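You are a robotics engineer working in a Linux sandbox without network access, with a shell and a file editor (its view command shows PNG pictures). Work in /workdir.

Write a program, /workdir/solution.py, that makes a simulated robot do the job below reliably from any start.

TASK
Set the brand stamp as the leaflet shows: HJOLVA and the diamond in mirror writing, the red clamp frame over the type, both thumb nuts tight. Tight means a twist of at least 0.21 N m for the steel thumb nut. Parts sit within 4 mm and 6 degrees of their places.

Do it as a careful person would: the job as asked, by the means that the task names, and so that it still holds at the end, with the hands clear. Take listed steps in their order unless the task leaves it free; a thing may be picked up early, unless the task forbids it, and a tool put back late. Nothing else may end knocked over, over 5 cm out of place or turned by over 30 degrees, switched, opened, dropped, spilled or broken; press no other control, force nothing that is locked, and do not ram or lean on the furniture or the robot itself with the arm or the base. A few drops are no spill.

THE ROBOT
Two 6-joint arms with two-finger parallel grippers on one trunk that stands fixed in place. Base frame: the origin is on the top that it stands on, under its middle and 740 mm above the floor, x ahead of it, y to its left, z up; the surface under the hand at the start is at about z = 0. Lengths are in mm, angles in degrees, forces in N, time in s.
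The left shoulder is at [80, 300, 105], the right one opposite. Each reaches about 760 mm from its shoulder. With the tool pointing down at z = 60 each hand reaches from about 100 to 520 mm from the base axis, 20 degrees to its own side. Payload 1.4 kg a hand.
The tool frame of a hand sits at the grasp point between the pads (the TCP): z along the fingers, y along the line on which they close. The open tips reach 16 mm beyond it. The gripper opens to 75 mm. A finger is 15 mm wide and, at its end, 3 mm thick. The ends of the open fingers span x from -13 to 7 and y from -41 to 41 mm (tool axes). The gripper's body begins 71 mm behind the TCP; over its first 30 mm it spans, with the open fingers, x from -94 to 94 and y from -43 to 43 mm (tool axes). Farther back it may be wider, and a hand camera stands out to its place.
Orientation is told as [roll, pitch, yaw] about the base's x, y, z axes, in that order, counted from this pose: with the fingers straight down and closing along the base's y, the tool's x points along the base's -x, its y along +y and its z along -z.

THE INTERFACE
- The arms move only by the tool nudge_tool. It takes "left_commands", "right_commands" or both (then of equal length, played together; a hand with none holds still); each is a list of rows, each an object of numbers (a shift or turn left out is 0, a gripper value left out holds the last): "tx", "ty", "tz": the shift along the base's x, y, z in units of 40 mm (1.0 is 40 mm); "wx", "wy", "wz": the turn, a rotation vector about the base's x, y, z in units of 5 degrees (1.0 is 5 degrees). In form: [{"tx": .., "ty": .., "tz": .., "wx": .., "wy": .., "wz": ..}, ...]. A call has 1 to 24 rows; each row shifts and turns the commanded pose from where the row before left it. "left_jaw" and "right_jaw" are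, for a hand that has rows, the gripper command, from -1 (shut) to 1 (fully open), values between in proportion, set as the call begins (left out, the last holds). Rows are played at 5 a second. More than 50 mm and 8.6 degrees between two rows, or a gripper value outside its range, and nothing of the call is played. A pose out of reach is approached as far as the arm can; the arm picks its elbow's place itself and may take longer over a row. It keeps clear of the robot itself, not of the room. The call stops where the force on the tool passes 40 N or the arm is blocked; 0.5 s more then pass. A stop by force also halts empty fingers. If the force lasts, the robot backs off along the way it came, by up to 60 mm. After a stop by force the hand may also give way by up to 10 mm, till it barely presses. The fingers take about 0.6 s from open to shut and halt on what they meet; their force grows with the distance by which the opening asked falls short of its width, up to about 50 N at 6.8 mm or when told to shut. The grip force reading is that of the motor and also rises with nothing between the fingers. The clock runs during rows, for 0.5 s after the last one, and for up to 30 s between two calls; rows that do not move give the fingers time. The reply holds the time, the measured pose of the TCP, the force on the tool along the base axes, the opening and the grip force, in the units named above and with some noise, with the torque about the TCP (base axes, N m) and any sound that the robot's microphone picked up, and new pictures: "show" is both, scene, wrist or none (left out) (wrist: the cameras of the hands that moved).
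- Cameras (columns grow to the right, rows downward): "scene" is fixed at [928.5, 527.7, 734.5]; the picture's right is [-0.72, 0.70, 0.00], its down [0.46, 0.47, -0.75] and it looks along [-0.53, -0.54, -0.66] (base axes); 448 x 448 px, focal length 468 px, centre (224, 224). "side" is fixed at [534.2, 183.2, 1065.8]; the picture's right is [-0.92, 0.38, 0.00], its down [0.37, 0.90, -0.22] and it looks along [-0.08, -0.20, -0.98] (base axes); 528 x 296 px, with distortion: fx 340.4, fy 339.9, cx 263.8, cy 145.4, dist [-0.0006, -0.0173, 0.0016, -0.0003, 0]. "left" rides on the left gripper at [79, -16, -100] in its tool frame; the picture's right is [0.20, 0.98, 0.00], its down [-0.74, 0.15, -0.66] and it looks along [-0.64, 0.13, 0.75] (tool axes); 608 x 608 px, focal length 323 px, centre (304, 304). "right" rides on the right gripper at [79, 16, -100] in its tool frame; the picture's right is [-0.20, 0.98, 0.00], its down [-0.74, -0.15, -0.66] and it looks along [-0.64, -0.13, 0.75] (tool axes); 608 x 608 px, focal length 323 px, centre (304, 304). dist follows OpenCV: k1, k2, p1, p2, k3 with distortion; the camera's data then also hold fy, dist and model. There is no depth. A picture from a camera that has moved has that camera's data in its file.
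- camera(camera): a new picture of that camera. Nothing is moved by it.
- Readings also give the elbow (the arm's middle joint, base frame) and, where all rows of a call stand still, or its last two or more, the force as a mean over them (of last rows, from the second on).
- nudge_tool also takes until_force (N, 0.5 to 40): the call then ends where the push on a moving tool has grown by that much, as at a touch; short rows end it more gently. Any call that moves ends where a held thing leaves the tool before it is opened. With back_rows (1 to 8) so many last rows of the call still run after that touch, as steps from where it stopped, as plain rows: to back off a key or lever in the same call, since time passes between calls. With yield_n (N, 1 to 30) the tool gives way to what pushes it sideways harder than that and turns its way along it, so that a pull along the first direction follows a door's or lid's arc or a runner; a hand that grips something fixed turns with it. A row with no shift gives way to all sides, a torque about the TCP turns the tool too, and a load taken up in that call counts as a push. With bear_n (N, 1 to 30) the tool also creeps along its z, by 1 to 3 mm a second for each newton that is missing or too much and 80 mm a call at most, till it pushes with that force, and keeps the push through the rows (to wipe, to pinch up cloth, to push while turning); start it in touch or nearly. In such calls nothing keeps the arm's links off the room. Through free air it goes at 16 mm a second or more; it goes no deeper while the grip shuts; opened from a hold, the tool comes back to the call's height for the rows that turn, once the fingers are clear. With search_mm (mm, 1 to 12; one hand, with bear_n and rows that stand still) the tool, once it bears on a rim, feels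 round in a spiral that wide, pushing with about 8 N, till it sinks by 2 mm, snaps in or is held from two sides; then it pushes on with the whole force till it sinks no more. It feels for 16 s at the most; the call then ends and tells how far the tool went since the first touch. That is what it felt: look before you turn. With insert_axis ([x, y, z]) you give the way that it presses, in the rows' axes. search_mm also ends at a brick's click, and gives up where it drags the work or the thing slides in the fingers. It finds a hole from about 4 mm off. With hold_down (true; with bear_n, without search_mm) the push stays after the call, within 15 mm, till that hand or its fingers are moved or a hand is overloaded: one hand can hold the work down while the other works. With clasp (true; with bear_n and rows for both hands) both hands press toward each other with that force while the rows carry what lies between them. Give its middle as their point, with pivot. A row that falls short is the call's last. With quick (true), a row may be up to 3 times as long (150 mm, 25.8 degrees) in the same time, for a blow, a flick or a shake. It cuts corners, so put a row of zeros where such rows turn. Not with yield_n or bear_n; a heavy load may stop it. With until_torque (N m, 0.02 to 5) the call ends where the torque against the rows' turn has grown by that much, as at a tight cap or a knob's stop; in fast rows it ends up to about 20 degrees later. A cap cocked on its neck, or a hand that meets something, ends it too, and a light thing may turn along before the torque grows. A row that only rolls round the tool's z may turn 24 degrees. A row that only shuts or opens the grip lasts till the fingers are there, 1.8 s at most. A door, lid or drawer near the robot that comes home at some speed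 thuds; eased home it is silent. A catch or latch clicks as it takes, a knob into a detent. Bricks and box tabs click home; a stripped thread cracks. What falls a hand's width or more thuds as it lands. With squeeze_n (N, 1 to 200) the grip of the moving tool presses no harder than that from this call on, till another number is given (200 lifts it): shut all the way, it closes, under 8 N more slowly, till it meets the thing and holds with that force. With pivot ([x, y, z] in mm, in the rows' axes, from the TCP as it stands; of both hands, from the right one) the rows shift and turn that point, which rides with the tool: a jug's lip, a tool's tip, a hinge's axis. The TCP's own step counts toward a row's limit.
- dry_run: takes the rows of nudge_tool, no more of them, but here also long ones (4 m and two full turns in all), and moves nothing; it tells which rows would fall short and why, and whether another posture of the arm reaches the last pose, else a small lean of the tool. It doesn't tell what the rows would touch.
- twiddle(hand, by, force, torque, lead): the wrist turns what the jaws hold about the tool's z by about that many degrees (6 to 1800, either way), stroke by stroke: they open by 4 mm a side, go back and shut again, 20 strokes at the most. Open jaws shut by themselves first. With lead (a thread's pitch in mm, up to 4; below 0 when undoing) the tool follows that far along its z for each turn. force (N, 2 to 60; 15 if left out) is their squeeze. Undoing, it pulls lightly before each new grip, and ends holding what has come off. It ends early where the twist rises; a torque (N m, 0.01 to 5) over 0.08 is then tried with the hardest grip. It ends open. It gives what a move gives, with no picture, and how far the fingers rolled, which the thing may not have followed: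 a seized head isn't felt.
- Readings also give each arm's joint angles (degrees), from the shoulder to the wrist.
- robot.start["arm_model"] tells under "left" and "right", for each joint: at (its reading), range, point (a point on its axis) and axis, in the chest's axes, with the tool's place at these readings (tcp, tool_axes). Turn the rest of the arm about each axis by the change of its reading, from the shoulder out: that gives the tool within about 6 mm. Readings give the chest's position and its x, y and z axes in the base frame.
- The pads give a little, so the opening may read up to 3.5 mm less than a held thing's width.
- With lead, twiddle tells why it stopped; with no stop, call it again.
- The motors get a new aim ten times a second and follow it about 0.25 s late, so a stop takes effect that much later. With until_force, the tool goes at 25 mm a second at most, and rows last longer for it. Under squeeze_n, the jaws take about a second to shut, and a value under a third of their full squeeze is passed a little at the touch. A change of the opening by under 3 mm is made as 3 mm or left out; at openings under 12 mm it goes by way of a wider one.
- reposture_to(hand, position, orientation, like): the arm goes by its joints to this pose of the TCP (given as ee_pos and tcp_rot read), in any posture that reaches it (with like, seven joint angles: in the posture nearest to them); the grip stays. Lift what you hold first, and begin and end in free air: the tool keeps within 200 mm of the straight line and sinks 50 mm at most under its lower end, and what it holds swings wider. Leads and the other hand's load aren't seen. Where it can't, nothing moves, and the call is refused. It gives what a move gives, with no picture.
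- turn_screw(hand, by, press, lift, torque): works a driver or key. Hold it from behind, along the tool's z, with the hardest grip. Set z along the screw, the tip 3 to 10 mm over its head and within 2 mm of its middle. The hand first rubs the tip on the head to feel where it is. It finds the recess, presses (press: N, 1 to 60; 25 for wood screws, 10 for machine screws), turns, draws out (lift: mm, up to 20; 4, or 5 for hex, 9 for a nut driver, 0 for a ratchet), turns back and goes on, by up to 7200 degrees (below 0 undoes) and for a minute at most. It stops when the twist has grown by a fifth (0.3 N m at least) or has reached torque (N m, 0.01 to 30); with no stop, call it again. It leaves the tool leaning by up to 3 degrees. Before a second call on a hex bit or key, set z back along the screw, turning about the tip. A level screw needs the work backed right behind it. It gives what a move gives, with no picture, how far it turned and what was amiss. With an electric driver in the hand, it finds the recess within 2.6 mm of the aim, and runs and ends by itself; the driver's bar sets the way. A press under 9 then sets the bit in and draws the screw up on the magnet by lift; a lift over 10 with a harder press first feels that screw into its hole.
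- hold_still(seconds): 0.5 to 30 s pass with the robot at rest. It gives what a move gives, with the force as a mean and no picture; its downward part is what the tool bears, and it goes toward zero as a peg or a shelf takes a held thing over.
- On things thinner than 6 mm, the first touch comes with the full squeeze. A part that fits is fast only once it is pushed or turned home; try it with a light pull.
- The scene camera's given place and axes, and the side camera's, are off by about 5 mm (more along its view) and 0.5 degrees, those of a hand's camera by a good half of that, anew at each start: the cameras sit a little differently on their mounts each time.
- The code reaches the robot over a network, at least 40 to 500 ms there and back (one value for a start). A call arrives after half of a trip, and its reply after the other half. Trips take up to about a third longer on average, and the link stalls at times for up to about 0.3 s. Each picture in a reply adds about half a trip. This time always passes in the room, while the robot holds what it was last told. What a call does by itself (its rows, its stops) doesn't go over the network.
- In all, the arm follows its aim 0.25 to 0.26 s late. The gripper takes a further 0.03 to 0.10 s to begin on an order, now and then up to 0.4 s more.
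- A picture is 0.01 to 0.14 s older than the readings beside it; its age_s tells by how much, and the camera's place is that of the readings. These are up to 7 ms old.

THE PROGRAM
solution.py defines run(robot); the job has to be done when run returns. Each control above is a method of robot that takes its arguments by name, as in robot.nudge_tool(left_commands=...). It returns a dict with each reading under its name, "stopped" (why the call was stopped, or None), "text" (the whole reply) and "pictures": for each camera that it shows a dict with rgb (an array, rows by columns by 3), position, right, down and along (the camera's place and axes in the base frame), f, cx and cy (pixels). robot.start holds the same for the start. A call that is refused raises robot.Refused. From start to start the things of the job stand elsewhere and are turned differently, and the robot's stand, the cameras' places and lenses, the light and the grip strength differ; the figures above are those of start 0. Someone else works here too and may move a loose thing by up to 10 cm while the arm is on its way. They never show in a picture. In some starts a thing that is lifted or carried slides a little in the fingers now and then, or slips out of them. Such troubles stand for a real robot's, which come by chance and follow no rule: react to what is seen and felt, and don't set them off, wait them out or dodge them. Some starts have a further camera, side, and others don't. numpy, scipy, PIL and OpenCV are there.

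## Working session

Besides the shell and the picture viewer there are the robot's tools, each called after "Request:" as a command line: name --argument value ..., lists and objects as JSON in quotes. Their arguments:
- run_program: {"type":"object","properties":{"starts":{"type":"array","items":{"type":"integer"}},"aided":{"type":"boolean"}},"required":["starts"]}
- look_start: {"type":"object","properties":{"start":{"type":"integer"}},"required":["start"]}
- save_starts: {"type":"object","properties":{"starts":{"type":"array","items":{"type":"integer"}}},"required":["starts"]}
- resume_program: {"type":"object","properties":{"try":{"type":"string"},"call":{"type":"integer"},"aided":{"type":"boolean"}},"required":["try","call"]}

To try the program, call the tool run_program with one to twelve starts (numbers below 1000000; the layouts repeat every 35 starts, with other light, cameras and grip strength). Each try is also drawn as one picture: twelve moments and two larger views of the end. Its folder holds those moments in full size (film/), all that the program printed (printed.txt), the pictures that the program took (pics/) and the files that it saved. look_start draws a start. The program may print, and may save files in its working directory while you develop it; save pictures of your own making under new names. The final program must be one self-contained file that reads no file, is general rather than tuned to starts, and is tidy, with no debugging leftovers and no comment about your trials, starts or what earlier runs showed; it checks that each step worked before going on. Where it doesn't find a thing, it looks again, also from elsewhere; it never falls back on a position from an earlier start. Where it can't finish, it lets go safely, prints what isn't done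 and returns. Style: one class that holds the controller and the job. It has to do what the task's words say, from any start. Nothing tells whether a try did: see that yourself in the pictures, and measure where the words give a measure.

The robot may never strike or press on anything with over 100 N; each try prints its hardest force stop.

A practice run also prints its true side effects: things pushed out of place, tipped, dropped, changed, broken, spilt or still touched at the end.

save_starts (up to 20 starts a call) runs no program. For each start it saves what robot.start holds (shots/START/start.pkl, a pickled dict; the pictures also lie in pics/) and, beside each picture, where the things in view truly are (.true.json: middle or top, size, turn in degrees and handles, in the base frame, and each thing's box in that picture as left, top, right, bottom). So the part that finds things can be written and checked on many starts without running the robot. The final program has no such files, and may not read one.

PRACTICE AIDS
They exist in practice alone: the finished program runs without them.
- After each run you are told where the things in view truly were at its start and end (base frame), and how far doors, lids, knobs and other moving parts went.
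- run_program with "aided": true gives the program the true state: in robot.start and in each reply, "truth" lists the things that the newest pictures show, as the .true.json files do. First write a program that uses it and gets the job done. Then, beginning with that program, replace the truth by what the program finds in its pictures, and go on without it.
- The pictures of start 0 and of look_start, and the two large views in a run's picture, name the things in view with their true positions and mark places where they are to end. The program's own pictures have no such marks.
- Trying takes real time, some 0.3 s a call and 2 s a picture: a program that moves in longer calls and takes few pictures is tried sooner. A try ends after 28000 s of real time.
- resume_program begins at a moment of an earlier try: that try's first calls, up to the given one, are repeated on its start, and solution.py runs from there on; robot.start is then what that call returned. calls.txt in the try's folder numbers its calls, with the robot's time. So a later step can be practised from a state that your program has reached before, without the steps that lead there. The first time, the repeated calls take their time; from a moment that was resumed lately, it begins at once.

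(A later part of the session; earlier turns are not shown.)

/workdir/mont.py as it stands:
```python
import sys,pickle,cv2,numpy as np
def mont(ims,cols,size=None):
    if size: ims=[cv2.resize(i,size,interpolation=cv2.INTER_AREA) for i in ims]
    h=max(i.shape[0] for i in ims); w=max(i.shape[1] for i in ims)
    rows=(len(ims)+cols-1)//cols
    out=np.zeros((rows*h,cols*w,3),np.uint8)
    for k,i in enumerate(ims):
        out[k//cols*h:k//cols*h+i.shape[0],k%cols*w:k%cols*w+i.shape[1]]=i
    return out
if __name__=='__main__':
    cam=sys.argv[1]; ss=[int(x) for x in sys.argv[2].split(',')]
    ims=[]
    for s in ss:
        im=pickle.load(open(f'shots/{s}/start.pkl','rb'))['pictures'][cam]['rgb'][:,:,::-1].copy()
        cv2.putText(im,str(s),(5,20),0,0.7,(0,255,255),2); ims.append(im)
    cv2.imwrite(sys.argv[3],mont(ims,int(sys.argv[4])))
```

Request:
run_program --starts '[0,3,23,32]' --aided true

```text
start 0: the program ran to its end; ended at 1719 s after 871 calls; force stops 0; side effects: none; picture: runs/020_start0/film.png
truly, at the start (base frame, mm): stamp chase middle [644.0, -152.0, 20.0], turned -10.0 degrees; diamond type middle [263.0, -133.0, 18.0], turned 11.0 degrees; letter a type middle [594.0, 17.0, 18.0], turned -3.0 degrees; letter v type middle [550.0, 146.0, 18.0], turned -149.0 degrees; letter l type middle [37.0, -141.0, 18.0], turned -72.0 degrees; letter o type middle [656.0, 87.0, 18.0], turned -126.0 degrees; letter j type middle [403.0, -183.0, 18.0], turned 174.0 degrees; letter h type middle [367.0, -99.0, 18.0], turned -84.0 degrees; clamp frame middle [368.0, 87.0, 5.0], turned -1.0 degrees; steel thumb nut middle [474.0, -45.0, 6.0], turned -89.0 degrees; steel thumb nut middle [80.0, 0.0, 6.0], turned -148.0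 degrees; leaflet middle [411.0, -351.0, 133.0], turned -177.0 degrees
truly, at the end (base frame, mm): stamp chase middle [420.0, -118.0, 20.0], turned -13.0 degrees; diamond type middle [346.0, -101.0, 28.0], turned 167.0 degrees; letter a type middle [369.0, -106.0, 28.0], turned -13.0 degrees; letter v type middle [396.0, -113.0, 28.0], turned -13.0 degrees; letter l type middle [419.0, -118.0, 28.0], turned -13.0 degrees; letter o type middle [444.0, -123.0, 28.0], turned -13.0 degrees; letter j type middle [467.0, -128.0, 28.0], turned -13.0 degrees; letter h type middle [489.0, -133.0, 28.0], turned 167.0 degrees; clamp frame middle [420.0, -118.0, 23.0], turned -13.0 degrees; steel thumb nut middle [537.0, -144.0, 33.0], turned -119.0 degrees; steel thumb nut middle [303.0, -92.0, 33.0], turned -31.0 degrees; leaflet middle [411.0, -351.0, 133.0], turned -177.0 degrees; trial roll middle [-100.0, -390.0, 49.0], turned 140.0 degrees
Trying again: the right arm was stopped: stopped in row 5 (right hand): the held thing left the tool; the commanded pose is now the measured one.
Trying again: the chase was not seen under the hand.
Trying again: the V was not seen under the hand.
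Trying again: the right arm was stopped: stopped in row 9 (right hand): the held thing left the tool; the commanded pose is now the measured one.
Trying again: the right arm was stopped: stopped in row 9 (right hand): the held thing left the tool; the commanded pose is now the measured one.
Trying again: the right arm was stopped: stopped in row 8 (right hand): the held thing left the tool; the commanded pose is now the measured one.
Trying again: the left arm did not arrive.
Trying again: the right hand would come too close to the robot.
The stamp is set.

start 3: the program ran to its end; ended at 521 s after 272 calls; force stops 0; side effects: none; picture: runs/020_start3/film.png
truly, at the start (base frame, mm): stamp chase middle [659.0, 14.0, 20.0], turned 0.0 degrees; diamond type middle [438.0, -39.0, 18.0], turned -40.0 degrees; letter a type middle [359.0, -159.0, 18.0], turned 90.0 degrees; letter v type middle [565.0, -192.0, 18.0], turned 90.0 degrees; letter l type middle [189.0, -114.0, 18.0], turned -115.0 degrees; letter o type middle [522.0, -119.0, 18.0], turned -151.0 degrees; letter j type middle [152.0, -2.0, 18.0], turned 7.0 degrees; letter h type middle [477.0, -205.0, 18.0], turned 80.0 degrees; clamp frame middle [247.0, 93.0, 5.0], turned -170.0 degrees; steel thumb nut middle [474.0, 20.0, 6.0], turned 103.0 degrees; steel thumb nut middle [274.0, -27.0, 6.0], turned -165.0 degrees; leaflet middle [444.0, -352.0, 133.0], turned -177.0 degrees
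truly, at the end (base frame, mm): stamp chase middle [610.0, 38.0, 20.0], turned -5.0 degrees; diamond type middle [331.0, 214.0, 18.0], turned -30.0 degrees; letter a type middle [359.0, -159.0, 18.0], turned 90.0 degrees; letter v type middle [565.0, -192.0, 18.0], turned 90.0 degrees; letter l type middle [189.0, -114.0, 18.0], turned -115.0 degrees; letter o type middle [522.0, -119.0, 18.0], turned -151.0 degrees; letter j type middle [152.0, -2.0, 18.0], turned 7.0 degrees; letter h type middle [477.0, -205.0, 18.0], turned 80.0 degrees; clamp frame middle [244.0, 327.0, 5.0], turned -120.0 degrees; steel thumb nut middle [156.0, 155.0, 6.0], turned -19.0 degrees; steel thumb nut middle [274.0, -27.0, 6.0], turned -165.0 degrees; leaflet middle [444.0, -352.0, 133.0], turned -177.0 degrees; trial roll middle [-100.0, -390.0, 49.0], turned 140.0 degrees
Trying again: the fingers did not get hold of the stud.
Trying again: the fingers did not get hold of the stud.
Trying again: the fingers did not get hold of the stud.
Trying again: the fingers did not get hold of the stud.
Trying again: the left arm was stopped: stopped in row 6 (left hand): the held thing left the tool; the commanded pose is now the measured one.
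Trying again: the fingers did not get hold of the stud.
Trying again: the fingers did not get hold of the stud.
Trying again: the fingers did not get hold of the stud.
Trying again: the fingers did not get hold of the stud.
Trying again: the fingers did not get hold of the stud.
Trying again: the fingers did not get hold of the stud.
Trying again: the fingers did not get hold of the stud.
Trying again: the fingers did not get hold of the stud.
Trying again: the fingers did not get hold of the stud.
Giving up: the chase has failed too often.
Not done: the diamond is not set, the A is not set, the V is not set, the L is not set, the O is not set, the J is not set, the H is not set, the frame is not set, the nut 1 is not set, the nut 2 is not set.

start 23: the program ran to its end; ended at 299 s after 152 calls; force stops 0; side effects: none; picture: runs/020_start23/film.png
truly, at the start (base frame, mm): stamp chase middle [470.0, -158.0, 20.0], turned -167.0 degrees; diamond type middle [337.0, -55.0, 18.0], turned 22.0 degrees; letter a type middle [525.0, 104.0, 18.0], turned -49.0 degrees; letter v type middle [711.0, 42.0, 18.0], turned 129.0 degrees; letter l type middle [203.0, -61.0, 18.0], turned 75.0 degrees; letter o type middle [489.0, -44.0, 18.0], turned 166.0 degrees; letter j type middle [208.0, 64.0, 18.0], turned -48.0 degrees; letter h type middle [377.0, 122.0, 18.0], turned 38.0 degrees; clamp frame middle [447.0, 25.0, 5.0], turned -180.0 degrees; steel thumb nut middle [701.0, -141.0, 6.0], turned -57.0 degrees; steel thumb nut middle [244.0, -149.0, 6.0], turned 168.0 degrees; leaflet middle [454.0, -353.0, 133.0], turned -177.0 degrees; trial roll middle [-100.0, -390.0, 49.0], turned 140.0 degrees
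truly, at the end (base frame, mm): stamp chase middle [470.0, -158.0, 20.0], turned -167.0 degrees; diamond type middle [544.0, -141.0, 28.0], turned 13.0 degrees; letter a type middle [521.0, -146.0, 28.0], turned -167.0 degrees; letter v type middle [662.0, -58.0, 18.0], turned 152.0 degrees; letter l type middle [203.0, -61.0, 18.0], turned 75.0 degrees; letter o type middle [488.0, -43.0, 18.0], turned 165.0 degrees; letter j type middle [208.0, 64.0, 18.0], turned -48.0 degrees; letter h type middle [377.0, 122.0, 18.0], turned 38.0 degrees; clamp frame middle [540.0, -54.0, 17.0], turned -132.0 degrees; steel thumb nut middle [701.0, -141.0, 6.0], turned -57.0 degrees; steel thumb nut middle [244.0, -149.0, 6.0], turned 168.0 degrees; leaflet middle [454.0, -353.0, 133.0], turned -177.0 degrees; trial roll middle [-100.0, -390.0, 49.0], turned 140.0 degrees
Trying again: the left arm was stopped: stopped in row 5 (left hand): the held thing left the tool; the commanded pose is now the measured one.
Trying again: the V was not seen under the hand.
Giving up: no arm reaches to where the frame has to go.
Not done: the V is not set, the L is not set, the O is not set, the J is not set, the H is not set, the frame is not set, the nut 1 is not set, the nut 2 is not set.

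start 32: the program ran to its end; ended at 1980 s after 975 calls; force stops 0; side effects: none; picture: runs/020_start32/film.png
truly, at the start (base frame, mm): stamp chase middle [404.0, -84.0, 20.0], turned -169.0 degrees; diamond type middle [181.0, -223.0, 18.0], turned -41.0 degrees; letter a type middle [322.0, -198.0, 18.0], turned 38.0 degrees; letter v type middle [535.0, 208.0, 18.0], turned -173.0 degrees; letter l type middle [472.0, 147.0, 18.0], turned -37.0 degrees; letter o type middle [748.0, -2.0, 18.0], turned 2.0 degrees; letter j type middle [197.0, -144.0, 18.0], turned -103.0 degrees; letter h type middle [644.0, -176.0, 18.0], turned 122.0 degrees; clamp frame middle [452.0, 30.0, 5.0], turned 180.0 degrees; steel thumb nut middle [799.0, 131.0, 6.0], turned 37.0 degrees; steel thumb nut middle [222.0, 158.0, 6.0], turned -15.0 degrees; leaflet middle [455.0, -356.0, 133.0], turned -178.0 degrees
truly, at the end (base frame, mm): stamp chase middle [404.0, -84.0, 20.0], turned -169.0 degrees; diamond type middle [479.0, -69.0, 28.0], turned 11.0 degrees; letter a type middle [456.0, -74.0, 28.0], turned -169.0 degrees; letter v type middle [429.0, -79.0, 28.0], turned -169.0 degrees; letter l type middle [405.0, -84.0, 28.0], turned -169.0 degrees; letter o type middle [381.0, -89.0, 28.0], turned 11.0 degrees; letter j type middle [357.0, -94.0, 28.0], turned -170.0 degrees; letter h type middle [334.0, -98.0, 28.0], turned -169.0 degrees; clamp frame middle [404.0, -85.0, 23.0], turned -169.0 degrees; steel thumb nut middle [522.0, -61.0, 33.0], turned 6.0 degrees; steel thumb nut middle [286.0, -108.0, 33.0], turned 175.0 degrees; leaflet middle [455.0, -356.0, 133.0], turned -178.0 degrees; trial roll middle [-100.0, -390.0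, 49.0], turned 140.0 degrees
Trying again: the frame was not seen under the hand.
Trying again: the fingers did not get hold of the O.
Trying again: the nut 2 does not go onto its stud.
The stamp is set.
```

```bash
cd /workdir && grep -v "  saw\|look \|  no \|CHECKPOINT" runs/020_start3/log.txt | cut -c1-200 | head -120
```

```text
  14 leaflet {'left': 1, 'right': -1} [ 439.  -358.  -178.7] 0.55
  52 leaflet {'left': 1, 'right': -1} [ 449.  -356.  -177.2] 0.94
  52 MAP {'V': [567.2, -193.0, 90.7], 'A': [359.8, -160.5, 90.7], 'H': [478.9, -206.5, -99.3], 'nut 1': [473.3, 20.2, -3.2], 'diamond': [437.4, -40.1, -39.7], 'O': [523.4, -119.9, 25.6], 'chase': [639
  52 CAL left [0.01, -0.12, 0.07, 2.79, 0.62, -0.15, 14.18, -1.84, -4.86, -0.02, -0.82, 2.61, -2.21, -6.78, 0.07, 0.18, 0.1]
  52 CAL right [-0.2, 0.5, -0.09, -2.41, 1.57, 1.83, -7.07, -7.07, 1.77, -0.15, -0.91, -0.27, 2.7, -0.45, -0.04, 0.0, 0.01]
  52 SD [0.29, 0.31, 0.36, 0.34, 0.21, 0.24, 1.27, 1.81, 1.87, 0.25, 0.19, 0.93, 0.98, 1.28, 0.16, 0.16, 0.18, 0.37, 0.39, 0.38, 0.43, 0.33, 0.38, 1.99, 2.09, 2.4, 0.23, 0.33, 1.42, 1.54, 1.67, 0.2, 0
  52 DRAG 13.0 left [439.1 201.5   0.    0.    0.  -48.4] 30 ['nut 1']
  52 PLAN nut 1 1.9 left [ -3.8   0.   18.9   0.  -20.    0. ] 0.0 52.0 False
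  69   pre [ 1.2 -0.4 -0.2  0.  -0.   0.1]
  71   shut 26.8
  74 RELAY nut 1 [280. 180.   0.  -0.  -0. -90.] 20
  79   in hand [ 0.9 -0.1 -0.6 -0.3 -0.3 -0. ] q 1.00 n 35
  91 DRAG 10.9 left [437.9 200.7   0.    0.    0.  -48.2] 30 []
 109   stud 0.0
 109 TROUBLE the fingers did not get hold of the stud
 115 DRAG 11.4 left [440.9 201.2   0.    0.    0.  -48.1] 30 []
 131   stud 0.0
 131 TROUBLE the fingers did not get hold of the stud
 137 DRAG 12.6 right [349.4  66.3   0.    0.    0.  -11.7] 30 ['diamond', 'frame']
 137 PLAN diamond 1.9 left [ -3.8   0.   32.4   0.  -20.    0. ] 0.0 50.0 False
 152   pre [-1.   0.1  2.7 -0.  -0.2  0.3]
 154   shut 25.5
 157 RELAY diamond [340. 210.   0.   0.   0. -30.] 20
 161   in hand [ 0.8  0.2 -0.5 -0.1 -0.4  0.2] q 0.93 n 55
 173 DRAG 10.6 right [349.6  66.    0.    0.    0.  -11.7] 30 ['frame']
 173 PLAN frame 0.8 left [-0.   0.  17.5  0.  -0.   0. ] 0.0 75.0 False
 189   pre [-0.4 -1.3  0.4  0.1  0.  -0.2]
 191   shut 53.5
 194 RELAY frame [250. 330.   0.   0.   0.  60.] 0
 199   in hand [ 2.9  0.4 -0.8  3.5 -0.1 -0.2] q 0.85 n 124
 212 DRAG 8.6 right [349.6  66.    0.    0.    0.  -11.7] 30 []
 230   stud 0.0
 230 TROUBLE the fingers did not get hold of the stud
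 236 DRAG 12.6 left [369.7 114.1   0.    0.    0.  -23.7] 30 ['nut 1']
 236 PLAN nut 1 1.3 left [  0.   -0.   17.5   0.   -0.  100. ] 0.0 52.0 False
 256   pre [ 1.   0.9  0.3 -0.   0.1  0.5]
 258   shut 26.6
 261 RELAY nut 1 [ 160.  150.    0.   -0.   -0. -120.] 0
 264   in hand [-0.4  0.4 -0.6 -0.7 -0.1 -0. ] q 1.00 n 34
 278 DRAG 10.5 left [369.5 114.1   0.    0.    0.  -23.7] 30 []
 295   stud 0.0
 295 TROUBLE the fingers did not get hold of the stud
 301 DRAG 11.1 left [369.5 114.1   0.    0.    0.  -23.7] 30 []
 319   stud 7.3
 321   pull 6.0 lag 15.6 [-8.8 10.5  8.  -2.4 -3.   0. ] [16.1, -9.0, -1.4]
 322   pull 9.0 lag 9.0 [-3.7  6.5  6.  -1.4 -2.4 -0.9] [15.3, -7.4, -0.2]
 324   pull 10.8 lag 5.0 [ 1.4  6.6  3.2 -1.4 -1.5 -1.5] [15.8, -6.6, -0.5]
 326   pull 11.8 lag 5.3 [ 3.7  9.6  2.2 -1.4 -1.1 -1.1] [16.7, -7.0, 0.1]
 329 TROUBLE the left arm was stopped: stopped in row 6 (left hand): the held thing left the tool; the commanded pose is now the measured one
 335 DRAG 3.1 left [362.   98.6   0.    0.    0.  -16.9] 10 []
 346   stud 0.0
 346 TROUBLE the fingers did not get hold of the stud
 352 DRAG 3.3 left [362.   98.6   0.    0.    0.  -16.9] 10 []
 363   stud 0.0
 363 TROUBLE the fingers did not get hold of the stud
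 368 DRAG 4.8 right [362.   98.6   0.    0.    0.  -16.9] 30 []
 391   stud 0.0
 391 TROUBLE the fingers did not get hold of the stud
 396 DRAG 8.1 left [477.6 223.3   0.    0.    0.  -80. ] 10 []
 415   stud 0.0
 415 TROUBLE the fingers did not get hold of the stud
 420 DRAG 8.1 left [362.   98.6   0.    0.    0.  -16.9] 10 []
 434   stud 0.0
 434 TROUBLE the fingers did not get hold of the stud
 439 DRAG 8.3 left [362.   98.6   0.    0.    0.  -16.9] 10 []
 451   stud 0.0
 451 TROUBLE the fingers did not get hold of the stud
 457 DRAG 9.8 right [362.   98.6   0.    0.    0.  -16.9] 30 []
 478   stud 0.0
 478 TROUBLE the fingers did not get hold of the stud
 484 DRAG 13.1 left [477.6 223.3   0.    0.    0.  -80. ] 10 []
 500   stud 0.0
 500 TROUBLE the fingers did not get hold of the stud
 506 DRAG 13.1 left [362.   98.6   0.    0.    0.  -16.9] 10 []
 517   stud 0.0
 517 TROUBLE the fingers did not get hold of the stud
 521 MAP {'V': [565.0, -193.5, 90.6], 'A': [359.8, -161.0, 90.6], 'H': [478.3, -206.8, -99.2], 'O': [522.7, -121.2, 27.6], 'chase': [495.9, 57.8, -16.9], 'L': [188.4, -115.5, -114.9], 'nut 2': [272.9,
 521 CAL left [-0.21, 0.23, 0.3, 2.65, 1.07, -0.07, 14.17, -3.02, -1.21, -0.36, -0.74, 2.95, -2.1, -4.93, 0.37, 0.04, -0.04]
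 521 CAL right [-0.26, 0.6, -0.2, -2.17, 1.5, 1.79, -7.24, -5.82, 3.77, -0.09, -0.58, -0.76, 3.13, 1.22, -0.02, 0.03, 0.07]
 521 SD [0.21, 0.2, 0.2, 0.19, 0.09, 0.21, 1.03, 1.48, 0.82, 0.12, 0.15, 0.55, 0.57, 0.47, 0.08, 0.14, 0.16, 0.25, 0.32, 0.37, 0.38, 0.25, 0.3, 1.64, 1.71, 1.82, 0.2, 0.31, 1.29, 1.26, 1.22, 0.19, 0.2
```

```bash
cd /workdir && grep -v "  saw\|look \|  no \|CHECKPOINT" runs/020_start0/log.txt | cut -c1-200 | sed -n 1,90p; grep -n "TROUBLE\|PLAN\|RELAY\|astray\|RAKE\|STROKE" runs/020_start0/log.txt | cut -c1-170
```

```text
  13 leaflet {'left': 1, 'right': -1} [ 416.  -351.  -176.9] 0.45
 119 leaflet {'left': 1, 'right': -1} [ 411.  -353.  -177.5] 1.45
 119 MAP {'J': [402.1, -183.5, 174.0], 'H': [365.8, -98.8, 95.7], 'nut 1': [473.4, -44.2, 0.9], 'V': [551.6, 146.5, -148.8], 'frame': [367.9, 87.6, -0.9], 'diamond': [261.6, -133.0, -169.2], 'chase': 
 119 CAL left [0.29, 0.46, 0.03, -1.38, -2.29, -1.45, -2.67, 6.77, 1.33, -0.04, -1.05, -2.03, -0.27, -0.01, 0.05, 0.01, 0.07]
 119 CAL right [0.19, 0.91, 0.28, 1.04, -1.19, 1.78, 8.34, 1.1, -0.24, -0.15, -1.55, 0.13, -0.7, -2.33, -0.14, -0.05, -0.07]
 119 SD [0.2, 0.3, 0.37, 0.36, 0.12, 0.24, 1.11, 1.43, 1.83, 0.16, 0.18, 0.75, 0.8, 0.94, 0.11, 0.15, 0.16, 0.19, 0.23, 0.19, 0.18, 0.12, 0.22, 1.22, 1.28, 1.11, 0.13, 0.18, 0.55, 0.52, 0.53, 0.08, 0.
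 119 DRAG 9.5 right [ 388.2 -106.5    0.     0.     0.   -10.2] 20 ['H', 'diamond']
 119 PLAN H 1.0 right [  0.    1.9  32.   -7.9  -7.9 -89.8] 0.0 49.0 False
 138   pre [-1.1  0.1 -0.3 -0.1 -0.2 -0.1]
 140   shut 24.8
 143 RELAY H [160. -90.   0.   0.   0. 120.] 10
 146   in hand [-0.5 -0.6 -0.5  0.2  0.2 -0.3] q 0.98 n 63
 157 DRAG 7.5 right [ 388.5 -106.3    0.     0.     0.   -10.3] 20 ['diamond']
 157 PLAN diamond 0.9 right [  1.9  -0.   32.   15.7  -0.  179.3] 0.0 50.0 False
 169   pre [-0.1  0.2  1.4  0.   0.1 -0.3]
 171   shut 25.6
 174 RELAY diamond [ 220. -180.    0.    0.    0.  -60.] 10
 180   in hand [-1.1  0.3 -0.4 -0.4  0.3 -0.1] q 0.93 n 54
 190 DRAG 5.5 right [ 388.6 -106.4    0.     0.     0.   -10.3] 20 []
 203   stud 7.3
 205   pull 6.0 lag 15.8 [-13.8  -5.7   5.3   0.4  -3.    1. ] [14.3, -0.7, -0.5]
 206   pull 9.0 lag 14.8 [-13.   -5.    5.3   0.3  -3.    1. ] [15.5, -0.4, -0.9]
 207   pull 12.0 lag 14.0 [-12.4  -4.3   5.4   0.3  -2.9   0.9] [18.7, -2.1, -1.3]
 208   pull 14.8 lag 6.6 [-6.  -1.1  3.3  0.2 -1.6  1. ] [18.9, -2.6, -0.1]
 210   pull 16.1 lag 1.2 [-0.4 -0.4  2.4  0.1 -0.2  1.8] [16.6, -4.1, 0.9]
 212   pull 16.3 lag -2.3 [ 3.7 -0.7  1.7 -0.   0.7  1.5] [18.5, -3.1, 0.9]
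 214   pull 15.9 lag -3.7 [ 5.4 -0.9  1.5  0.1  1.   1.4] [18.5, -2.5, 0.2]
 216   pull 15.1 lag 1.0 [ 1.4 -3.1  2.9  0.2  0.5  1.6] [17.2, -3.8, -0.4]
 218   pull 15.3 lag -0.9 [ 3.3 -2.8  2.2  0.3  0.7  1.9] [16.9, -3.7, -0.1]
 220   pull 15.1 lag -1.3 [ 3.6 -2.8  1.9  0.4  0.7  1.7] [16.5, -4.3, 1.0]
 222   pull 14.9 lag 0.1 [ 2.2 -3.   2.4  0.5  0.6  1.4] [17.4, -5.0, -0.6]
 224   pull 14.9 lag -0.2 [ 2.6 -2.9  2.4  0.5  0.5  1.6] [17.4, -4.2, 0.2]
 226   pull 14.9 lag 1.3 [ 1.1 -3.1  2.8  0.7  0.2  1.6] [16.4, -2.7, -0.2]
 228   pull 15.1 lag 0.0 [ 2.4 -3.4  2.2  0.8  0.1  1.3] [16.8, -2.8, -0.7]
 230   pull 15.1 lag 0.2 [ 2.7 -4.4  1.9  1.3  0.   1.2] [17.2, -3.5, 0.3]
 232 TROUBLE the right arm was stopped: stopped in row 5 (right hand): the held thing left the tool; the commanded pose is now the measured one
 238 PLAN diamond 3.7 right [ -1.9   0.   32.    0.  -10.    0. ] 0.0 50.0 True
 250   pre [-0.8 -0.4  1.   0.1 -0.3 -0.3]
 251   shut 25.4
 254 FIT diamond
 258   in hand [-0.3  0.2 -0.4  0.3 -2.   0.5] q 0.95 n 59
 264   in hand [ 0.2  0.1 -0.5  0.3  0.2  0.4] q 0.88 n 56
 264 TROUBLE the chase was not seen under the hand
 267 FIT diamond
 271   in hand [ 0.4 -0.2 -0.2 -0.1 -0.1 -0.3] q 0.97 n 59
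 271   chase [-0.7 -0.   1.9] -0.07 172
 282   hover [-72.6   2.2  24.2   5.8   0.3   0.1] x -71.3
 287   wall [-71.1   2.7  15.    6.8   0.    0.4]
 291   down [-70.6  -0.3   8.4  -0.2   0.   -0.4]
 294   packed [-76.7  -0.7   9.   -0.4   0.   -0.3] x -76.3
 299   chase [-0.5 -0.1  2.1] -0.06 257
 299   seat diamond [ 1.4 -0.3 -1.9  0.2 -0.5 -0.5] q 0.98 n 63 ray 2.3
 299 PLAN A 10.2 left [ -4.8   0.   31.3   0.  -45.    0. ] 0.0 50.0 True
 319   pre [-2.4  0.1  0.7 -0.  -0.5  0.2]
 321   shut 25.6
 324 FIT A
 328   in hand [ 0.2 -0.6  0.2 -0.4 -0.8 -1. ] q 0.84 n 57
 328   chase [-0.7  0.5  1.4] 0.06 209
 337   hover [-47.   -2.7  24.9  -5.9   0.1   0.1] x -47.6
 342   wall [-49.4  -0.2  10.2  -5.5   0.4  -0.6]
 346   down [-49.1  -0.2   8.6   0.3   0.5  -0.9]
 348   packed [-49.7   0.2   8.9   0.1  -0.6   0. ] x -52.8
 354   chase [-0.3  0.2  0.8] 0.05 284
 354   seat A [ 0.2 -0.8 -0.5 -1.5  0.1  0.5] q 0.96 n 76 ray 0.3
 354 PLAN V 10.9 left [ -0.   -5.5  32.4  23.5 -23.5  87.8] 0.0 50.0 False
 369   pre [ 1.7  0.9  2.1 -0.   0.2  0.2]
 371   shut 25.6
 374 RELAY V [220. -30.   0.   0.   0. 150.] 30
 379   in hand [ 0.   1.6  0.4  0.7 -0.   0.5] q 1.00 n 49
 392 PLAN V 4.4 right [ -1.9   0.   32.    0.  -10.    0. ] 0.0 50.0 True
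 410 TROUBLE the V was not seen under the hand
 413 PLAN V 4.1 right [ -1.9   0.   32.    0.  -10.    0. ] 0.0 50.0 True
 426   pre [-1.1 -2.5 -0.9  0.6 -0.2 -0.1]
 428   shut 25.6
 430 FIT V
 439   in hand [ 1.3 -0.1 -2.3 -0.1 -3.5  0.2] q 0.96 n 77
 439   chase [-0.1 -0.6  1.6] -0.07 168
 445   hover [-20.5   4.1  25.3   6.1  -0.1   0.2] x -20.3
 450   wall [-23.    0.4  11.9   6.1   0.5   0.1]
 454   down [-22.1   0.4   9.   -0.5   0.3  -0.3]
 456   packed [-27.4  -0.5   9.6  -0.4   0.1  -0.3] x -25.3
 462   chase [-0.2  0.2  1.9] -0.01 203
 462   seat V [ 1.4 -0.6 -2.7  0.3  0.1 -0.1] q 0.99 n 77 ray 3.1
 462 PLAN L 9.8 right [-0. -0. 31.  0. -0. 90.] 0.0 46.0 False
 478   pre [ 0.7  0.1  1.1  0.1 -0.1  0. ]
 480   shut 21.6
 483 TROUBLE the right arm was stopped: stopped in row 9 (right hand): the held thing left the tool; the commanded pose is now the measured one
 489 PLAN L 11.0 left [  0.    3.8  32.4 -15.7  15.7  89. ] 0.0 46.0 False
 510   pre [-2.4  0.5  2.5 -0.2 -0.3  0.1]
 512   shut 21.6
85: 119 PLAN H 1.0 right [  0.    1.9  32.   -7.9  -7.9 -89.8] 0.0 49.0 False
98: 143 RELAY H [160. -90.   0.   0.   0. 120.] 10
106: 157 PLAN diamond 0.9 right [  1.9  -0.   32.   15.7  -0.  179.3] 0.0 50.0 False
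115: 174 RELAY diamond [ 220. -180.    0.    0.    0.  -60.] 10
143: 232 TROUBLE the right arm was stopped: stopped in row 5 (right hand): the held thing left the tool; the commanded pose is now the measured one
146: 238 PLAN diamond 3.7 right [ -1.9   0.   32.    0.  -10.    0. ] 0.0 50.0 True
164: 264 TROUBLE the chase was not seen under the hand
182: 299 PLAN A 10.2 left [ -4.8   0.   31.3   0.  -45.    0. ] 0.0 50.0 True
203: 354 PLAN V 10.9 left [ -0.   -5.5  32.4  23.5 -23.5  87.8] 0.0 50.0 False
214: 374 RELAY V [220. -30.   0.   0.   0. 150.] 30
220: 392 PLAN V 4.4 right [ -1.9   0.   32.    0.  -10.    0. ] 0.0 50.0 True
230: 410 TROUBLE the V was not seen under the hand
232: 413 PLAN V 4.1 right [ -1.9   0.   32.    0.  -10.    0. ] 0.0 50.0 True
261: 462 PLAN L 9.8 right [-0. -0. 31.  0. -0. 90.] 0.0 46.0 False
271: 483 TROUBLE the right arm was stopped: stopped in row 9 (right hand): the held thing left the tool; the commanded pose is now the measured one
277: 489 PLAN L 11.0 left [  0.    3.8  32.4 -15.7  15.7  89. ] 0.0 46.0 False
285: 515 RELAY L [220. -30.   0.   0.   0.  90.] -20
291: 538 PLAN L 4.4 right [ -0.8   0.   32.4   0.  -20.    0. ] 0.0 50.0 True
302: 565 TROUBLE the right arm was stopped: stopped in row 9 (right hand): the held thing left the tool; the commanded pose is now the measured one
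310: 571 PLAN L 8.9 right [ -0.8   0.   32.4   0.  -20.    0. ] 0.0 50.0 True
338: 626 PLAN O 14.5 left [ -0.   -7.8  31.3  35.2 -35.2  84.9] 0.0 52.0 False
346: 650 RELAY O [ 400.    0.    0.   -0.   -0. -150.] 45
352: 668 PLAN O 4.2 right [  0.8  -0.   32.4  31.3  -0.  177.3] 0.0 50.0 True
368: 696 TROUBLE the right arm was stopped: stopped in row 8 (right hand): the held thing left the tool; the commanded pose is now the measured one
376: 702   astray O [424.7 -54.   11.9 -55.4  77.4  55.9] tilt 90 q 0.98 n 45
377: 702 PLAN O 13.0 left [-10.3   0.   25.8 -69.1   0.  166.2] 0.0 39.0 False
378: 713 TROUBLE the left arm did not arrive
380: 715 PLAN O 17.2 left [-11.4   0.   26.5   0.  -60.1   0. ] 0.0 33.0 False
385: 724   astray O [423.1 -54.1  11.9 -55.7  77.3  55.5] tilt 90 q 1.00 n 40
389: 731   astray O [422.7 -54.4  11.9 -55.5  77.1  55.3] tilt 90 q 0.97 n 40
392: 741 RELAY O [394.9   2.9   3.9   4.2  15.8 -29.8] 44
405: 763 PLAN O 9.5 left [ -3.8   0.   31.9   0.  -38.    0. ] 0.0 50.0 True
435: 816 PLAN J 15.3 right [  0.   0.  31.  -0.  -0. -90.] 0.0 44.0 False
446: 840 RELAY J [ 310. -180.    0.    0.    0.   60.] 0
451: 860 PLAN J 10.9 right [ -0.8   0.   32.4   0.  -20.    0. ] 0.0 50.0 True
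479: 908 PLAN H 4.7 right [ -0.8   0.   32.4   0.  -20.    0. ] 0.0 50.0 True
506: 960 PLAN frame 5.0 right [ -3.8   0.   18.9   0.  -20.    0. ] 0.0 75.0 True
530:1017 PLAN nut 1 4.7 right [ -5.2  -1.9  18.9   5.2 -29.7  19.5] 0.0 52.0 True
554:1071 STROKE nut 1 31.6 ['right', 30, np.int64(440), np.int64(328)]
596:1366 PLAN nut 2 6.6 right [  2.9  -2.4  18.9   7.   19.2 -39.6] 0.0 52.0 True
597:1372 TROUBLE the right hand would come too close to the robot
599:1374 PLAN nut 2 7.3 left [  5.5  -0.   18.9  46.6  -0.  173.9] 0.0 52.0 True
621:1432 STROKE nut 2 18.9 ['right', 0, np.int64(528), np.int64(352)]
```

```bash
cd /workdir && grep -n "chase" runs/020_start3/log.txt | cut -c1-170 | head -60; cat s.py; cat lib.py
```

```text
8:   9   no chase q 0.72 n 94 [1.  0.9]
11:  14   no chase q 0.75 n 112 [1.  0.7]
24:  26   saw chase q 0.84 n 164 s inf [641.8  -0.4  10.3  -4.1  -0.5  -2.5]
28:  31   no chase q 1.00 n 22 [0.2 0.6]
44:  52   saw chase q 0.97 n 278 s 83 [656.4  13.7   5.4  -0.2   0.1   0.3]
47:  52 MAP {'V': [567.2, -193.0, 90.7], 'A': [359.8, -160.5, 90.7], 'H': [478.9, -206.5, -99.3], 'nut 1': [473.3, 20.2, -3.2], 'diamond': [437.4, -40.1, -39.7], 'O': [52
51:  52 CHECKPOINT 20 chase
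55:  60   no chase q 0.79 n 208 [0.9 0.7]
63:  65   saw chase q 0.86 n 176 s 23 
71:  91 CHECKPOINT 39 chase
74:  96   no chase q 0.66 n 167 [1.  0.8]
76:  96   saw chase q 0.72 n 166 s 63 
79: 109 CHECKPOINT 50 chase
85: 119   saw chase q 0.76 n 192 s 84 [641.9  13.5   2.1  -5.5  -0.7   0.4]
88: 131 CHECKPOINT 64 chase
92: 141   no chase q 0.80 n 202 [1.  0.6]
97: 147   no chase q 0.70 n 169 [0.9 0.5]
106: 173 CHECKPOINT 87 chase
119: 212 CHECKPOINT 109 chase
122: 222   no chase q 0.67 n 160 [0.9 0.7]
123: 222   saw chase q 0.68 n 157 s 25 
126: 230 CHECKPOINT 117 chase
130: 244   no chase q 0.94 n 17 [0.4 0.9]
146: 278 CHECKPOINT 143 chase
149: 284   no chase q 0.70 n 174 [0.9 0.7]
150: 284   no chase q 0.73 n 168 [0.9 0.7]
153: 295 CHECKPOINT 153 chase
156: 308   saw chase q 0.98 n 161 s 329 [658.5  14.3   1.7   0.1   0.1   0.1]
163: 329 CHECKPOINT 172 chase
168: 346 CHECKPOINT 181 chase
174: 363 CHECKPOINT 190 chase
179: 391 CHECKPOINT 205 chase
185: 415 CHECKPOINT 217 chase
190: 434 CHECKPOINT 228 chase
196: 451 CHECKPOINT 238 chase
199: 467   no chase q 0.68 n 256 [1.  0.8]
202: 478 CHECKPOINT 252 chase
208: 500 CHECKPOINT 262 chase
214: 521 MAP {'V': [565.0, -193.5, 90.6], 'A': [359.8, -161.0, 90.6], 'H': [478.3, -206.8, -99.2], 'O': [522.7, -121.2, 27.6], 'chase': [495.9, 57.8, -16.9], 'L': [188.4,
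# s.py run t1 t2 ... : montage of the wrist pictures nearest to these times, with the believed poses drawn
exec(open('/workdir/lib.py').read())
args=sys.argv[1:];ims=[];raw='raw' in args;args=[a for a in args if a!='raw'];sc=1.
for a in args:
    if '_start' in a: run=a;continue
    if a.startswith('x'): sc=float(a[1:]);continue
    n=view_at(run,float(a));d,v=load_view(run,n);back=inv(d['camera'])
    scene=[(SHAPE[k],back@p) for k,p in d['poses'].items()]+[(SHAPE[k],back@d['poses']['chase']@p) for k,p in d['seated'].items()]
    if d['held']: scene.append((SHAPE[d['held']],inv(d['mount'])@d['in_hand']))
    im=d['rgb'][...,::-1].copy() if raw else overlay(v,scene)
    cv2.putText(im,'%s %d'%(run,d['t']),(5,20),0,.6,(0,0,255),2);ims.append(cv2.resize(im,None,fx=sc,fy=sc,interpolation=cv2.INTER_AREA))
c=min(len(ims),int(1300/ims[0].shape[1]) or 1)
while len(ims)%c: ims.append(ims[0]*0)
cv2.imwrite('v/a.png',np.vstack([np.hstack(ims[i:i+c]) for i in range(0,len(ims),c)]))
import glob,pickle,json,sys
for _f in sorted(glob.glob('/workdir/src/[a-e]_*.py')): exec(compile(open(_f).read(),_f,'exec'))
from mont import mont
np.set_printoptions(precision=2,suppress=True,linewidth=190)
def tname(t): 
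    n=t['name'].replace('letter ','').replace(' type','').replace('steel thumb ','').replace('stamp ','').replace('clamp ','')
    return n.upper() if len(n)==1 else n
def truths(lst):
    out={}
    for t in lst:
        n=tname(t)
        if n=='nut': n='nut 2' if 'nut 1' in out else 'nut 1'
        out[n]=planar(*t['centre'][:2],t['yaw'])@shift(0,.5*(n=='chase'),0)
    return out
def load_view(run,n):
    d=pickle.load(open(f'/workdir/runs/{run}/v{n:03d}.pkl','rb'));rgb=cv2.imread([f for f in sorted(glob.glob(f'/workdir/runs/{run}/pics/*.png')) if '/000_' not in f][n-1])[...,::-1].copy()
    free=np.unpackbits(d['free']).reshape(608,608)>0;c=d['cal'][d['side']]
    d['mount']=true_mount(d['side'],c);d['tool']=true_tool(d['side'],d['joints'],c);d['camera']=d['tool']@d['mount'];d['rgb']=rgb
    return d,View(d['side'],d['joints'],balanced(rgb,d['camera'],free),free)
def view_at(run,t):
    fs=sorted(glob.glob(f'/workdir/runs/{run}/v*.pkl'));ts=[pickle.load(open(f,'rb'))['t'] for f in fs]
    return int(np.argmin(np.abs(np.array(ts)-t)))+1
def overlay(view,scene,sc=1):
    im=cv2.resize(np.clip(view.image*np.where(view.free,1,.6)[...,None],0,255).astype(np.uint8)[...,::-1].copy(),None,fx=sc,fy=sc,interpolation=cv2.INTER_CUBIC)
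    for k,(sh,M) in enumerate(scene):
        p,n,a,b=visible_edges(view,sh,M,scene[:k]+scene[k+1:]) if agreement(view,sh,M)[0]>0 else ([],)*4
        if len(p):
            for u in project(app(M,p)): cv2.circle(im,tuple(np.round(((u+.5)*sc-.5)*16).astype(int).tolist()),14,(0,255,0),-1,cv2.LINE_AA,4)
    return im
```

```bash
cd /workdir && sed -n '/PLAN frame/,$p' runs/020_start23/log.txt | cut -c1-200 | head -70; echo; sed -n '/PLAN frame/,$p' runs/020_start32/log.txt | grep -v "  saw\|look \|  no \|CHECKPOINT\|stroke\|twist\|down\|hover\|wall\|packed\|chase \[" | cut -c1-170 | head -150
```

```text
 216 PLAN frame 29.2 left [  7.8  -0.   17.8  68.9  -0.  166.3] 0.0 75.0 True
 228 look left
 228   saw chase q 0.96 n 144 s 2 
 228   saw frame q 0.91 n 187 s 5 
 232 look left
 232   saw chase q 0.96 n 96 s 5 
 235   pre [ 0.8  0.6 -0.2 -0.3 -0.3  0.3]
 236   shut 53.0
 240 RAKE V left [650.3 139.3   9.5   5.2  -1.4 149.9] [585.3  26.7] 41
 245 look left
 245   in hand [-0.9 -0.4 -5.5 -1.1 -0.5 -0.1] q 1.00 n 109
 245   saw V q 1.00 n 33 s 6 
 250   rake [768.7  71.   -2.3   6.6  -2.2 150. ]
 256   rake [705.3 -29.7 -16.1   8.5  -3.6 151.4]
 266 look left
 266   in hand [-8.9 -0.3  0.8 -0.5  6.5  0.4] q 0.83 n 134
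 266   saw nut 2 q 1.00 n 52 s 1 
 269 TROUBLE the left arm was stopped: stopped in row 5 (left hand): the held thing left the tool; the commanded pose is now the measured one
 269 CHECKPOINT 138 V
 271 PLAN V 21.8 right [  0.    7.8  31.3 -35.2 -35.2 -84.9] -13.0 55.2 False
 280 look right
 280   no chase q 1.00 n 27 [0. 1.]
 280   saw nut 2 q 0.98 n 52 s 14 
 285 look right
 285   saw V q 1.00 n 64 s 5 
 285   saw chase q 0.88 n 81 s 15 
 285   saw nut 2 q 1.00 n 52 s 4 
 285 TROUBLE the V was not seen under the hand
 285 CHECKPOINT 147 V
 292 look right
 292   no chase q 0.76 n 88 [0.1 0.5]
 292   saw O q 1.00 n 65 s 4 
 292   saw frame q 0.99 n 115 s inf [540.9 -55.5   9.7  -6.9   0.5  49.1]
 292   saw nut 2 q 0.90 n 50 s 5 
 292 CHECKPOINT 151 None
 299 MAP {'chase': [469.5, -158.3, -166.9], 'J': [206.2, 63.9, -48.0], 'nut 1': [242.6, -148.4, -1.8], 'H': [375.9, 123.5, 38.2], 'V': [663.8, -58.0, 151.3], 'L': [202.4, -61.6, 74.6], 'nut 2': [701.7
 299 CAL left [0.3, 0.56, -0.56, -2.94, -0.91, -5.2, -12.31, 6.26, 1.72, 0.2, -0.72, -0.94, 0.32, -1.92, -0.25, -0.04, 0.0]
 299 CAL right [0.13, 0.73, 0.6, -1.15, -0.51, -1.6, 0.69, 1.41, 1.65, 0.27, -1.36, 0.42, 0.87, 2.37, -0.09, 0.34, 0.24]
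 299 SD [0.15, 0.21, 0.23, 0.22, 0.06, 0.21, 1.04, 1.14, 1.11, 0.11, 0.14, 0.53, 0.55, 0.36, 0.07, 0.14, 0.15, 0.16, 0.22, 0.21, 0.19, 0.1, 0.21, 1.14, 1.15, 1.01, 0.12, 0.18, 0.54, 0.6, 0.48, 0.06, 0

 459 PLAN frame 33.8 left [119.8  -0.   17.8  68.9  -0.  166.3] 0.0 75.0 True
 475   blob [310.8  39.1  21. ] -62.08
 483   blob [407.6  39.2  21. ] -3.62
 483   blob [378.3   0.8  21. ] -7.42
 483   blob [417.8   0.5  21. ] -6.94
 483   blob [471.7   0.2  21. ] -6.53
 483   blob [342.    0.9  21. ] -11.35
 483 TROUBLE the frame was not seen under the hand
 486 PLAN frame 36.6 left [ 57.8  -0.   17.8  68.9  -0.  166.3] 0.0 75.0 True
 495   blob [321.2   3.2  21. ] -5.62
 495   blob [366.7  37.   21. ] -10.54
 501   blob [310.7   5.3  21. ] -8.77
 501   blob [357.3  35.5  21. ] -11.26
 504   pre [ 0.8 -0.1  0.4 -0.2  0.3  0.1]
 506   shut 53.2
 510 RAKE O left [696.8  99.3   9.5   5.   -1.6 143.9] [620.4  -5.8] 41
 515   in hand [ 0.3  0.5  0.5 -0.1  0.1 -0. ] q 0.92 n 100
 515   blob [ 636.4 -145.9   21. ] 0.98
 515   blob [822.3  83.2  21. ] -1.38
 520   rake [809.9  20.6  -8.5   7.3  -2.4 144.2]
 527   rake [737.  -72.5 -20.    8.4  -4.  145.4]
 543   blob [ 644.3 -165.    21. ] 0.91
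 543 RELAY frame [130. -60.   0.   0.   0.  60.] 45
 553   in hand [-1.3 -0.5  5.  -0.4  6.6  0.3] q 0.85 n 86
 565 PLAN O 21.1 right [  7.8  -0.   31.3  68.9  -0.  166.3] 13.0 55.2 True
 587   pre [-5.7 -0.8 -0.3 -0.  -1.1  0.1]
 589   shut 37.2
 589 TROUBLE the fingers did not get hold of the O
 599 PLAN O 21.2 right [  0.    8.4  30.6 -39.  -39.  -83.7] -13.0 57.2 False
 615   pre [-1.4 -1.4 -0.4  0.2 -0.3  0. ]
 617   shut 27.8
 621 RELAY O [ 458.1 -181.1    1.8    3.6    6.3  119.9] 44
 625   in hand [-0.6 -0.9  0.3 -1.   0.4 -1.7] q 0.94 n 31
 639 PLAN O 3.9 right [  3.8  -0.   32.4  31.3  -0.  177.3] 0.0 50.0 True
 656   pre [-0.8 -2.1  2.7  0.2  0.2  0. ]
 658   shut 25.7
 661 FIT O
 666   in hand [-0.3 -0.1 -0.1 -0.7  0.5  0.5] q 0.98 n 46
 696   seat O [-0.2  0.3 -1.9 -0.1 -0.4 -0.7] q 1.00 n 63 ray 1.6
 696 PLAN J 4.5 right [  4.9  -0.   32.   15.7  -0.  179.3] 0.0 50.0 True
 713   pre [1.2 0.1 1.5 0.1 0.1 0.1]
 715   shut 25.6
 718 FIT J
 722   in hand [-1.6  0.3  0.1 -0.3  0.7  0.1] q 1.00 n 32
 751   seat J [ 1.1  0.4 -1.9 -0.2  0.9 -0.1] q 0.97 n 68 ray 1.0
 751 PLAN H 11.9 right [  0.    6.8  31.9 -29.7 -29.7 -86.4] 0.0 49.0 False
 768   pre [-0.9  0.2  0.9  0.3 -0.1 -0.3]
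 769   shut 24.6
 773 RELAY H [ 430. -180.    0.    0.    0.  120.] 38
 777   in hand [-0.2 -1.5 -0.1 -0.6 -0.6  0.7] q 0.98 n 45
 790 PLAN H 3.8 right [  4.9  -0.   32.   15.7  -0.  179.3] 0.0 50.0 True
 807   pre [-3.4 -2.1  1.4  0.2 -0.   0.3]
 809   shut 25.6
 812 FIT H
 816   in hand [ 0.1  0.  -0.2 -0.6 -0.2  1. ] q 0.84 n 51
 843   seat H [-3.1  0.1 -1.5 -0.2  1.7 -0.8] q 0.97 n 80 ray 2.9
 843 PLAN frame 51.4 left [ 57.8  -0.   17.8  68.9  -0.  166.3] 0.0 75.0 True
 868   pre [ 1.3  0.4 -0.6 -0.1  0.1 -0.6]
 869   shut 53.2
 873 RAKE nut 2 left [728.6 220.4   9.5   5.4  -1.2 155.9] [639.1  19.5] 41
 880   in hand [-1.   1.1  0.5 -0.3 -0.  -0.7] q 0.79 n 102
 885   rake [854.8 166.3   2.8   6.5  -2.3 156. ]
 896   rake [763.7 -35.  -20.    8.9  -3.4 156. ]
 906 RAKE nut 2 left [671.3  43.6   9.5   5.   -1.6 143.9] [618.4 -29.2] 41
 919   rake [778.8 -35.3 -16.1   8.5  -2.8 143.7]
 924   rake [ 730.  -102.4  -21.7    8.6   -4.1  144.3]
 933 RELAY frame [400.  60.   0.   0.   0. 180.] 45
 951 PLAN frame 4.9 right [  3.8  -0.   18.9  31.3  -0.  177.3] 0.0 75.0 True
 971   pre [ 1.8 -3.7  0.1  0.6  0.5 -0.3]
 973   shut 53.4
 976 FIT frame
 980   in hand [ 0.6 -0.1 -0.5  0.1  0.8  0.1] q 0.84 n 160
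1013   seat frame [-1.8  1.  -1.  -0.1 -0.5 -0.2] q 0.99 n 123 ray 2.0
1013 PLAN nut 1 4.6 right [  1.5  -1.2  18.5   3.5   9.6 -39.9] 0.0 52.0 True
1028   pre [-2.1 -4.  -0.5  1.  -0.1  0.5]
1030   shut 26.9
1034 FIT nut 1
1043   in hand [ 0.2 -1.1 -2.9  0.  -0.8 -0. ] q 0.98 n 44
1056   land  [117.1  -1.8  34.4   0.4  -0.4  -0.3]
1057   touch [117.2  -1.7  33.6   0.5  -0.3  -0.3]
1065   land  [120.4  -0.3  39.    0.3   0.3  -0.2]
1066   touch [120.    0.3  38.8   0.4   0.3  -0.2]
1072   wiggled [120.    0.2  38.5   0.4   0.5  -0.2]
1077   wiggled [119.6   0.6  38.6   0.4   0.7  -0.2]
1088   land  [121.8   0.2  37.7  -0.1  -0.3   0.1]
1089   touch [122.1  -0.   37.3  -0.2  -0.4   0.1]
1095   wiggled [122.8  -0.4  34.3  -0.2  -0.4   0.3]
1100   seat nut 1 [ 3.3 -1.4 -3.2 -0.9 -0.2  0.4] q 0.95 n 66 ray 4.0
1100 STROKE nut 1 16.2 ['right', 10, np.int64(296), np.int64(120)]
1354   STOP the right arm was stopped: stopped in row 12 (right hand): the torque grew by the amount asked; the commanded pose is now the measured one
1374   seat nut 1 [ 4.2 -1.8 -1.9  0.3 -0.6  0.1] q 0.95 n 43 ray 2.7
1378   seat nut 1 [ 3.1 -2.9 -2.4  0.1 -0.5 -0. ] q 1.00 n 38 ray 3.0
1382   seat nut 1 [-3.2 -2.8 -4.4  0.2  0.4  0.1] q 1.00 n 44 ray 6.0
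1382 PLAN nut 2 7.0 right [ -7.3  -2.7  17.8   7.9 -44.5  19. ] 0.0 52.0 True
1398   pre [ 0.1 -0.9 -0.8 -0.1 -0.1 -0.1]
1400   shut 26.8
1403 FIT nut 2
1406   in hand [ 2.3  0.   0.4 -0.8 -0.1  0. ] q 1.00 n 25
1419   land  [-121.6    6.8   36.7   -0.5    0.4  179.9]
1420   touch [-121.9    6.8   36.1    0.4   -0.4 -180. ]
1430   land  [-123.8   -0.9   39.3   -1.8   -0.3 -179.9]
1431   touch [-123.8   -1.    38.7   -1.8   -0.3 -179.9]
1436   wiggled [-124.    -0.9   38.4   -1.8   -0.3 -179.8]
1442   wiggled [-124.3   -0.8   38.6   -1.9   -0.5 -179.7]
1452   land  [-120.     2.3   39.1   -1.2    0.  -180. ]
1453   touch [-120.1    2.2   38.8   -1.2    0.  -180. ]
1459   wiggled [-120.4    2.    38.5   -1.3   -0.2 -179.9]
1464   wiggled [-120.6    2.    38.5   -1.5   -0.2 -179.9]
1472   land  [-120.2   -1.7   39.2   -1.5   -0.7 -179.7]
1474   touch [-120.8   -2.2   38.5   -1.6   -0.8 -179.7]
1479   wiggled [-121.3   -0.5   38.5   -1.8   -0.8 -179.8]
1484   wiggled [-121.6   -1.    38.5   -1.9   -0.9 -179.8]
1490   land  [-120.7    0.6   39.1    1.3    0.3  179.9]
1491   touch [-120.5    0.5   38.6    1.3    0.3  179.9]
1497   wiggled [-120.4   -0.1   38.3    1.3    0.4  180. ]
1502   wiggled [-120.7   -0.1   38.4   -1.4   -0.6 -180. ]
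1514   land  [-119.4   -2.4   39.2   -1.2   -0.6 -179.9]
1515   touch [-119.6   -3.1   38.5    1.5    0.7  179.9]
1520   wiggled [-120.3   -1.7   38.3    1.6    0.9  179.9]
1526   wiggled [-120.7   -1.3   38.3    1.6    0.9  179.8]
1535   land  [-121.3    1.    38.9   -1.8   -0.4 -179.5]
1536   touch [-121.3    0.7   38.4   -1.7   -0.5 -179.4]
1541   wiggled [-122.     2.7   38.2   -1.7   -0.3 -179.7]
1547   wiggled [-122.1    1.4   38.1   -1.9   -0.4 -179.5]
1547 TROUBLE the nut 2 does not go onto its stud
1550 FIT nut 2
1554   in hand [ 9.1  1.9 -2.6 -0.4  1.6 -0. ] q 1.00 n 19
1564   land  [-118.2    7.6   38.6    0.5    0.3  139.9]
1566   touch [-117.9    7.1   38.1    0.6    0.3  140.1]
1578   land  [-122.7    0.5   39.4    1.4    0.9  139.5]
1579   touch [-122.7    0.1   38.8    1.3    0.9  139.5]
1585   wiggled [-123.2    0.5   38.6    1.5    0.9  139.4]
1590   wiggled [-123.6    1.1   38.5    1.6    0.9  139.4]
1597   land  [-117.3   -1.    38.4    0.2    0.5  139.9]
1598   touch [-117.3   -1.4   37.3    0.6    0.4  139.9]
1604   wiggled [-116.5   -0.7   34.     0.4   -0.1  140.2]
1609   seat nut 2 [-5.2  3.5 -2.1  1.4  1.1  0. ] q 0.93 n 67 ray 6.6
1609 STROKE nut 2 30.2 ['right', 30, np.int64(256), np.int64(136)]
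1823   STOP the right arm was stopped: stopped in row 3 (right hand): the torque grew by the amount asked; the commanded pose is now the measured one
1907   STOP the right arm was stopped: stopped in row 15 (right hand): the torque grew by the amount asked; the commanded pose is now the measured one
1943   STOP the right arm was stopped: stopped in row 18 (right hand): the torque grew by the amount asked; the commanded pose is now the measured one
1976   seat nut 2 [-1.5 -2.6 -1.7  0.2 -0.7  0. ] q 0.97 n 38 ray 3.3
1980 MAP {'chase': [403.5, -82.8, -168.7]}
1980 CAL left [0.05, 0.58, 0.48, -2.86, 0.07, 1.25, -7.14, 0.24, 4.38, 0.24, -1.04, -2.79, 2.21, -2.28, -0.12, -0.05, 0.08]
1980 CAL right [0.21, -0.08, 0.48, 1.96, -0.9, -0.49, 11.82, 2.23, -1.35, -0.27, -0.84, 4.14, -0.71, -0.49, 0.36, -0.09, -0.23]
1980 SD [0.15, 0.16, 0.16, 0.15, 0.05, 0.2, 1.0, 1.15, 0.72, 0.09, 0.11, 0.49, 0.41, 0.27, 0.05, 0.13, 0.15, 0.15, 0.11, 0.11, 0.11, 0.04, 0.2, 1.1, 1.11, 0.54, 0.06, 0.0
```

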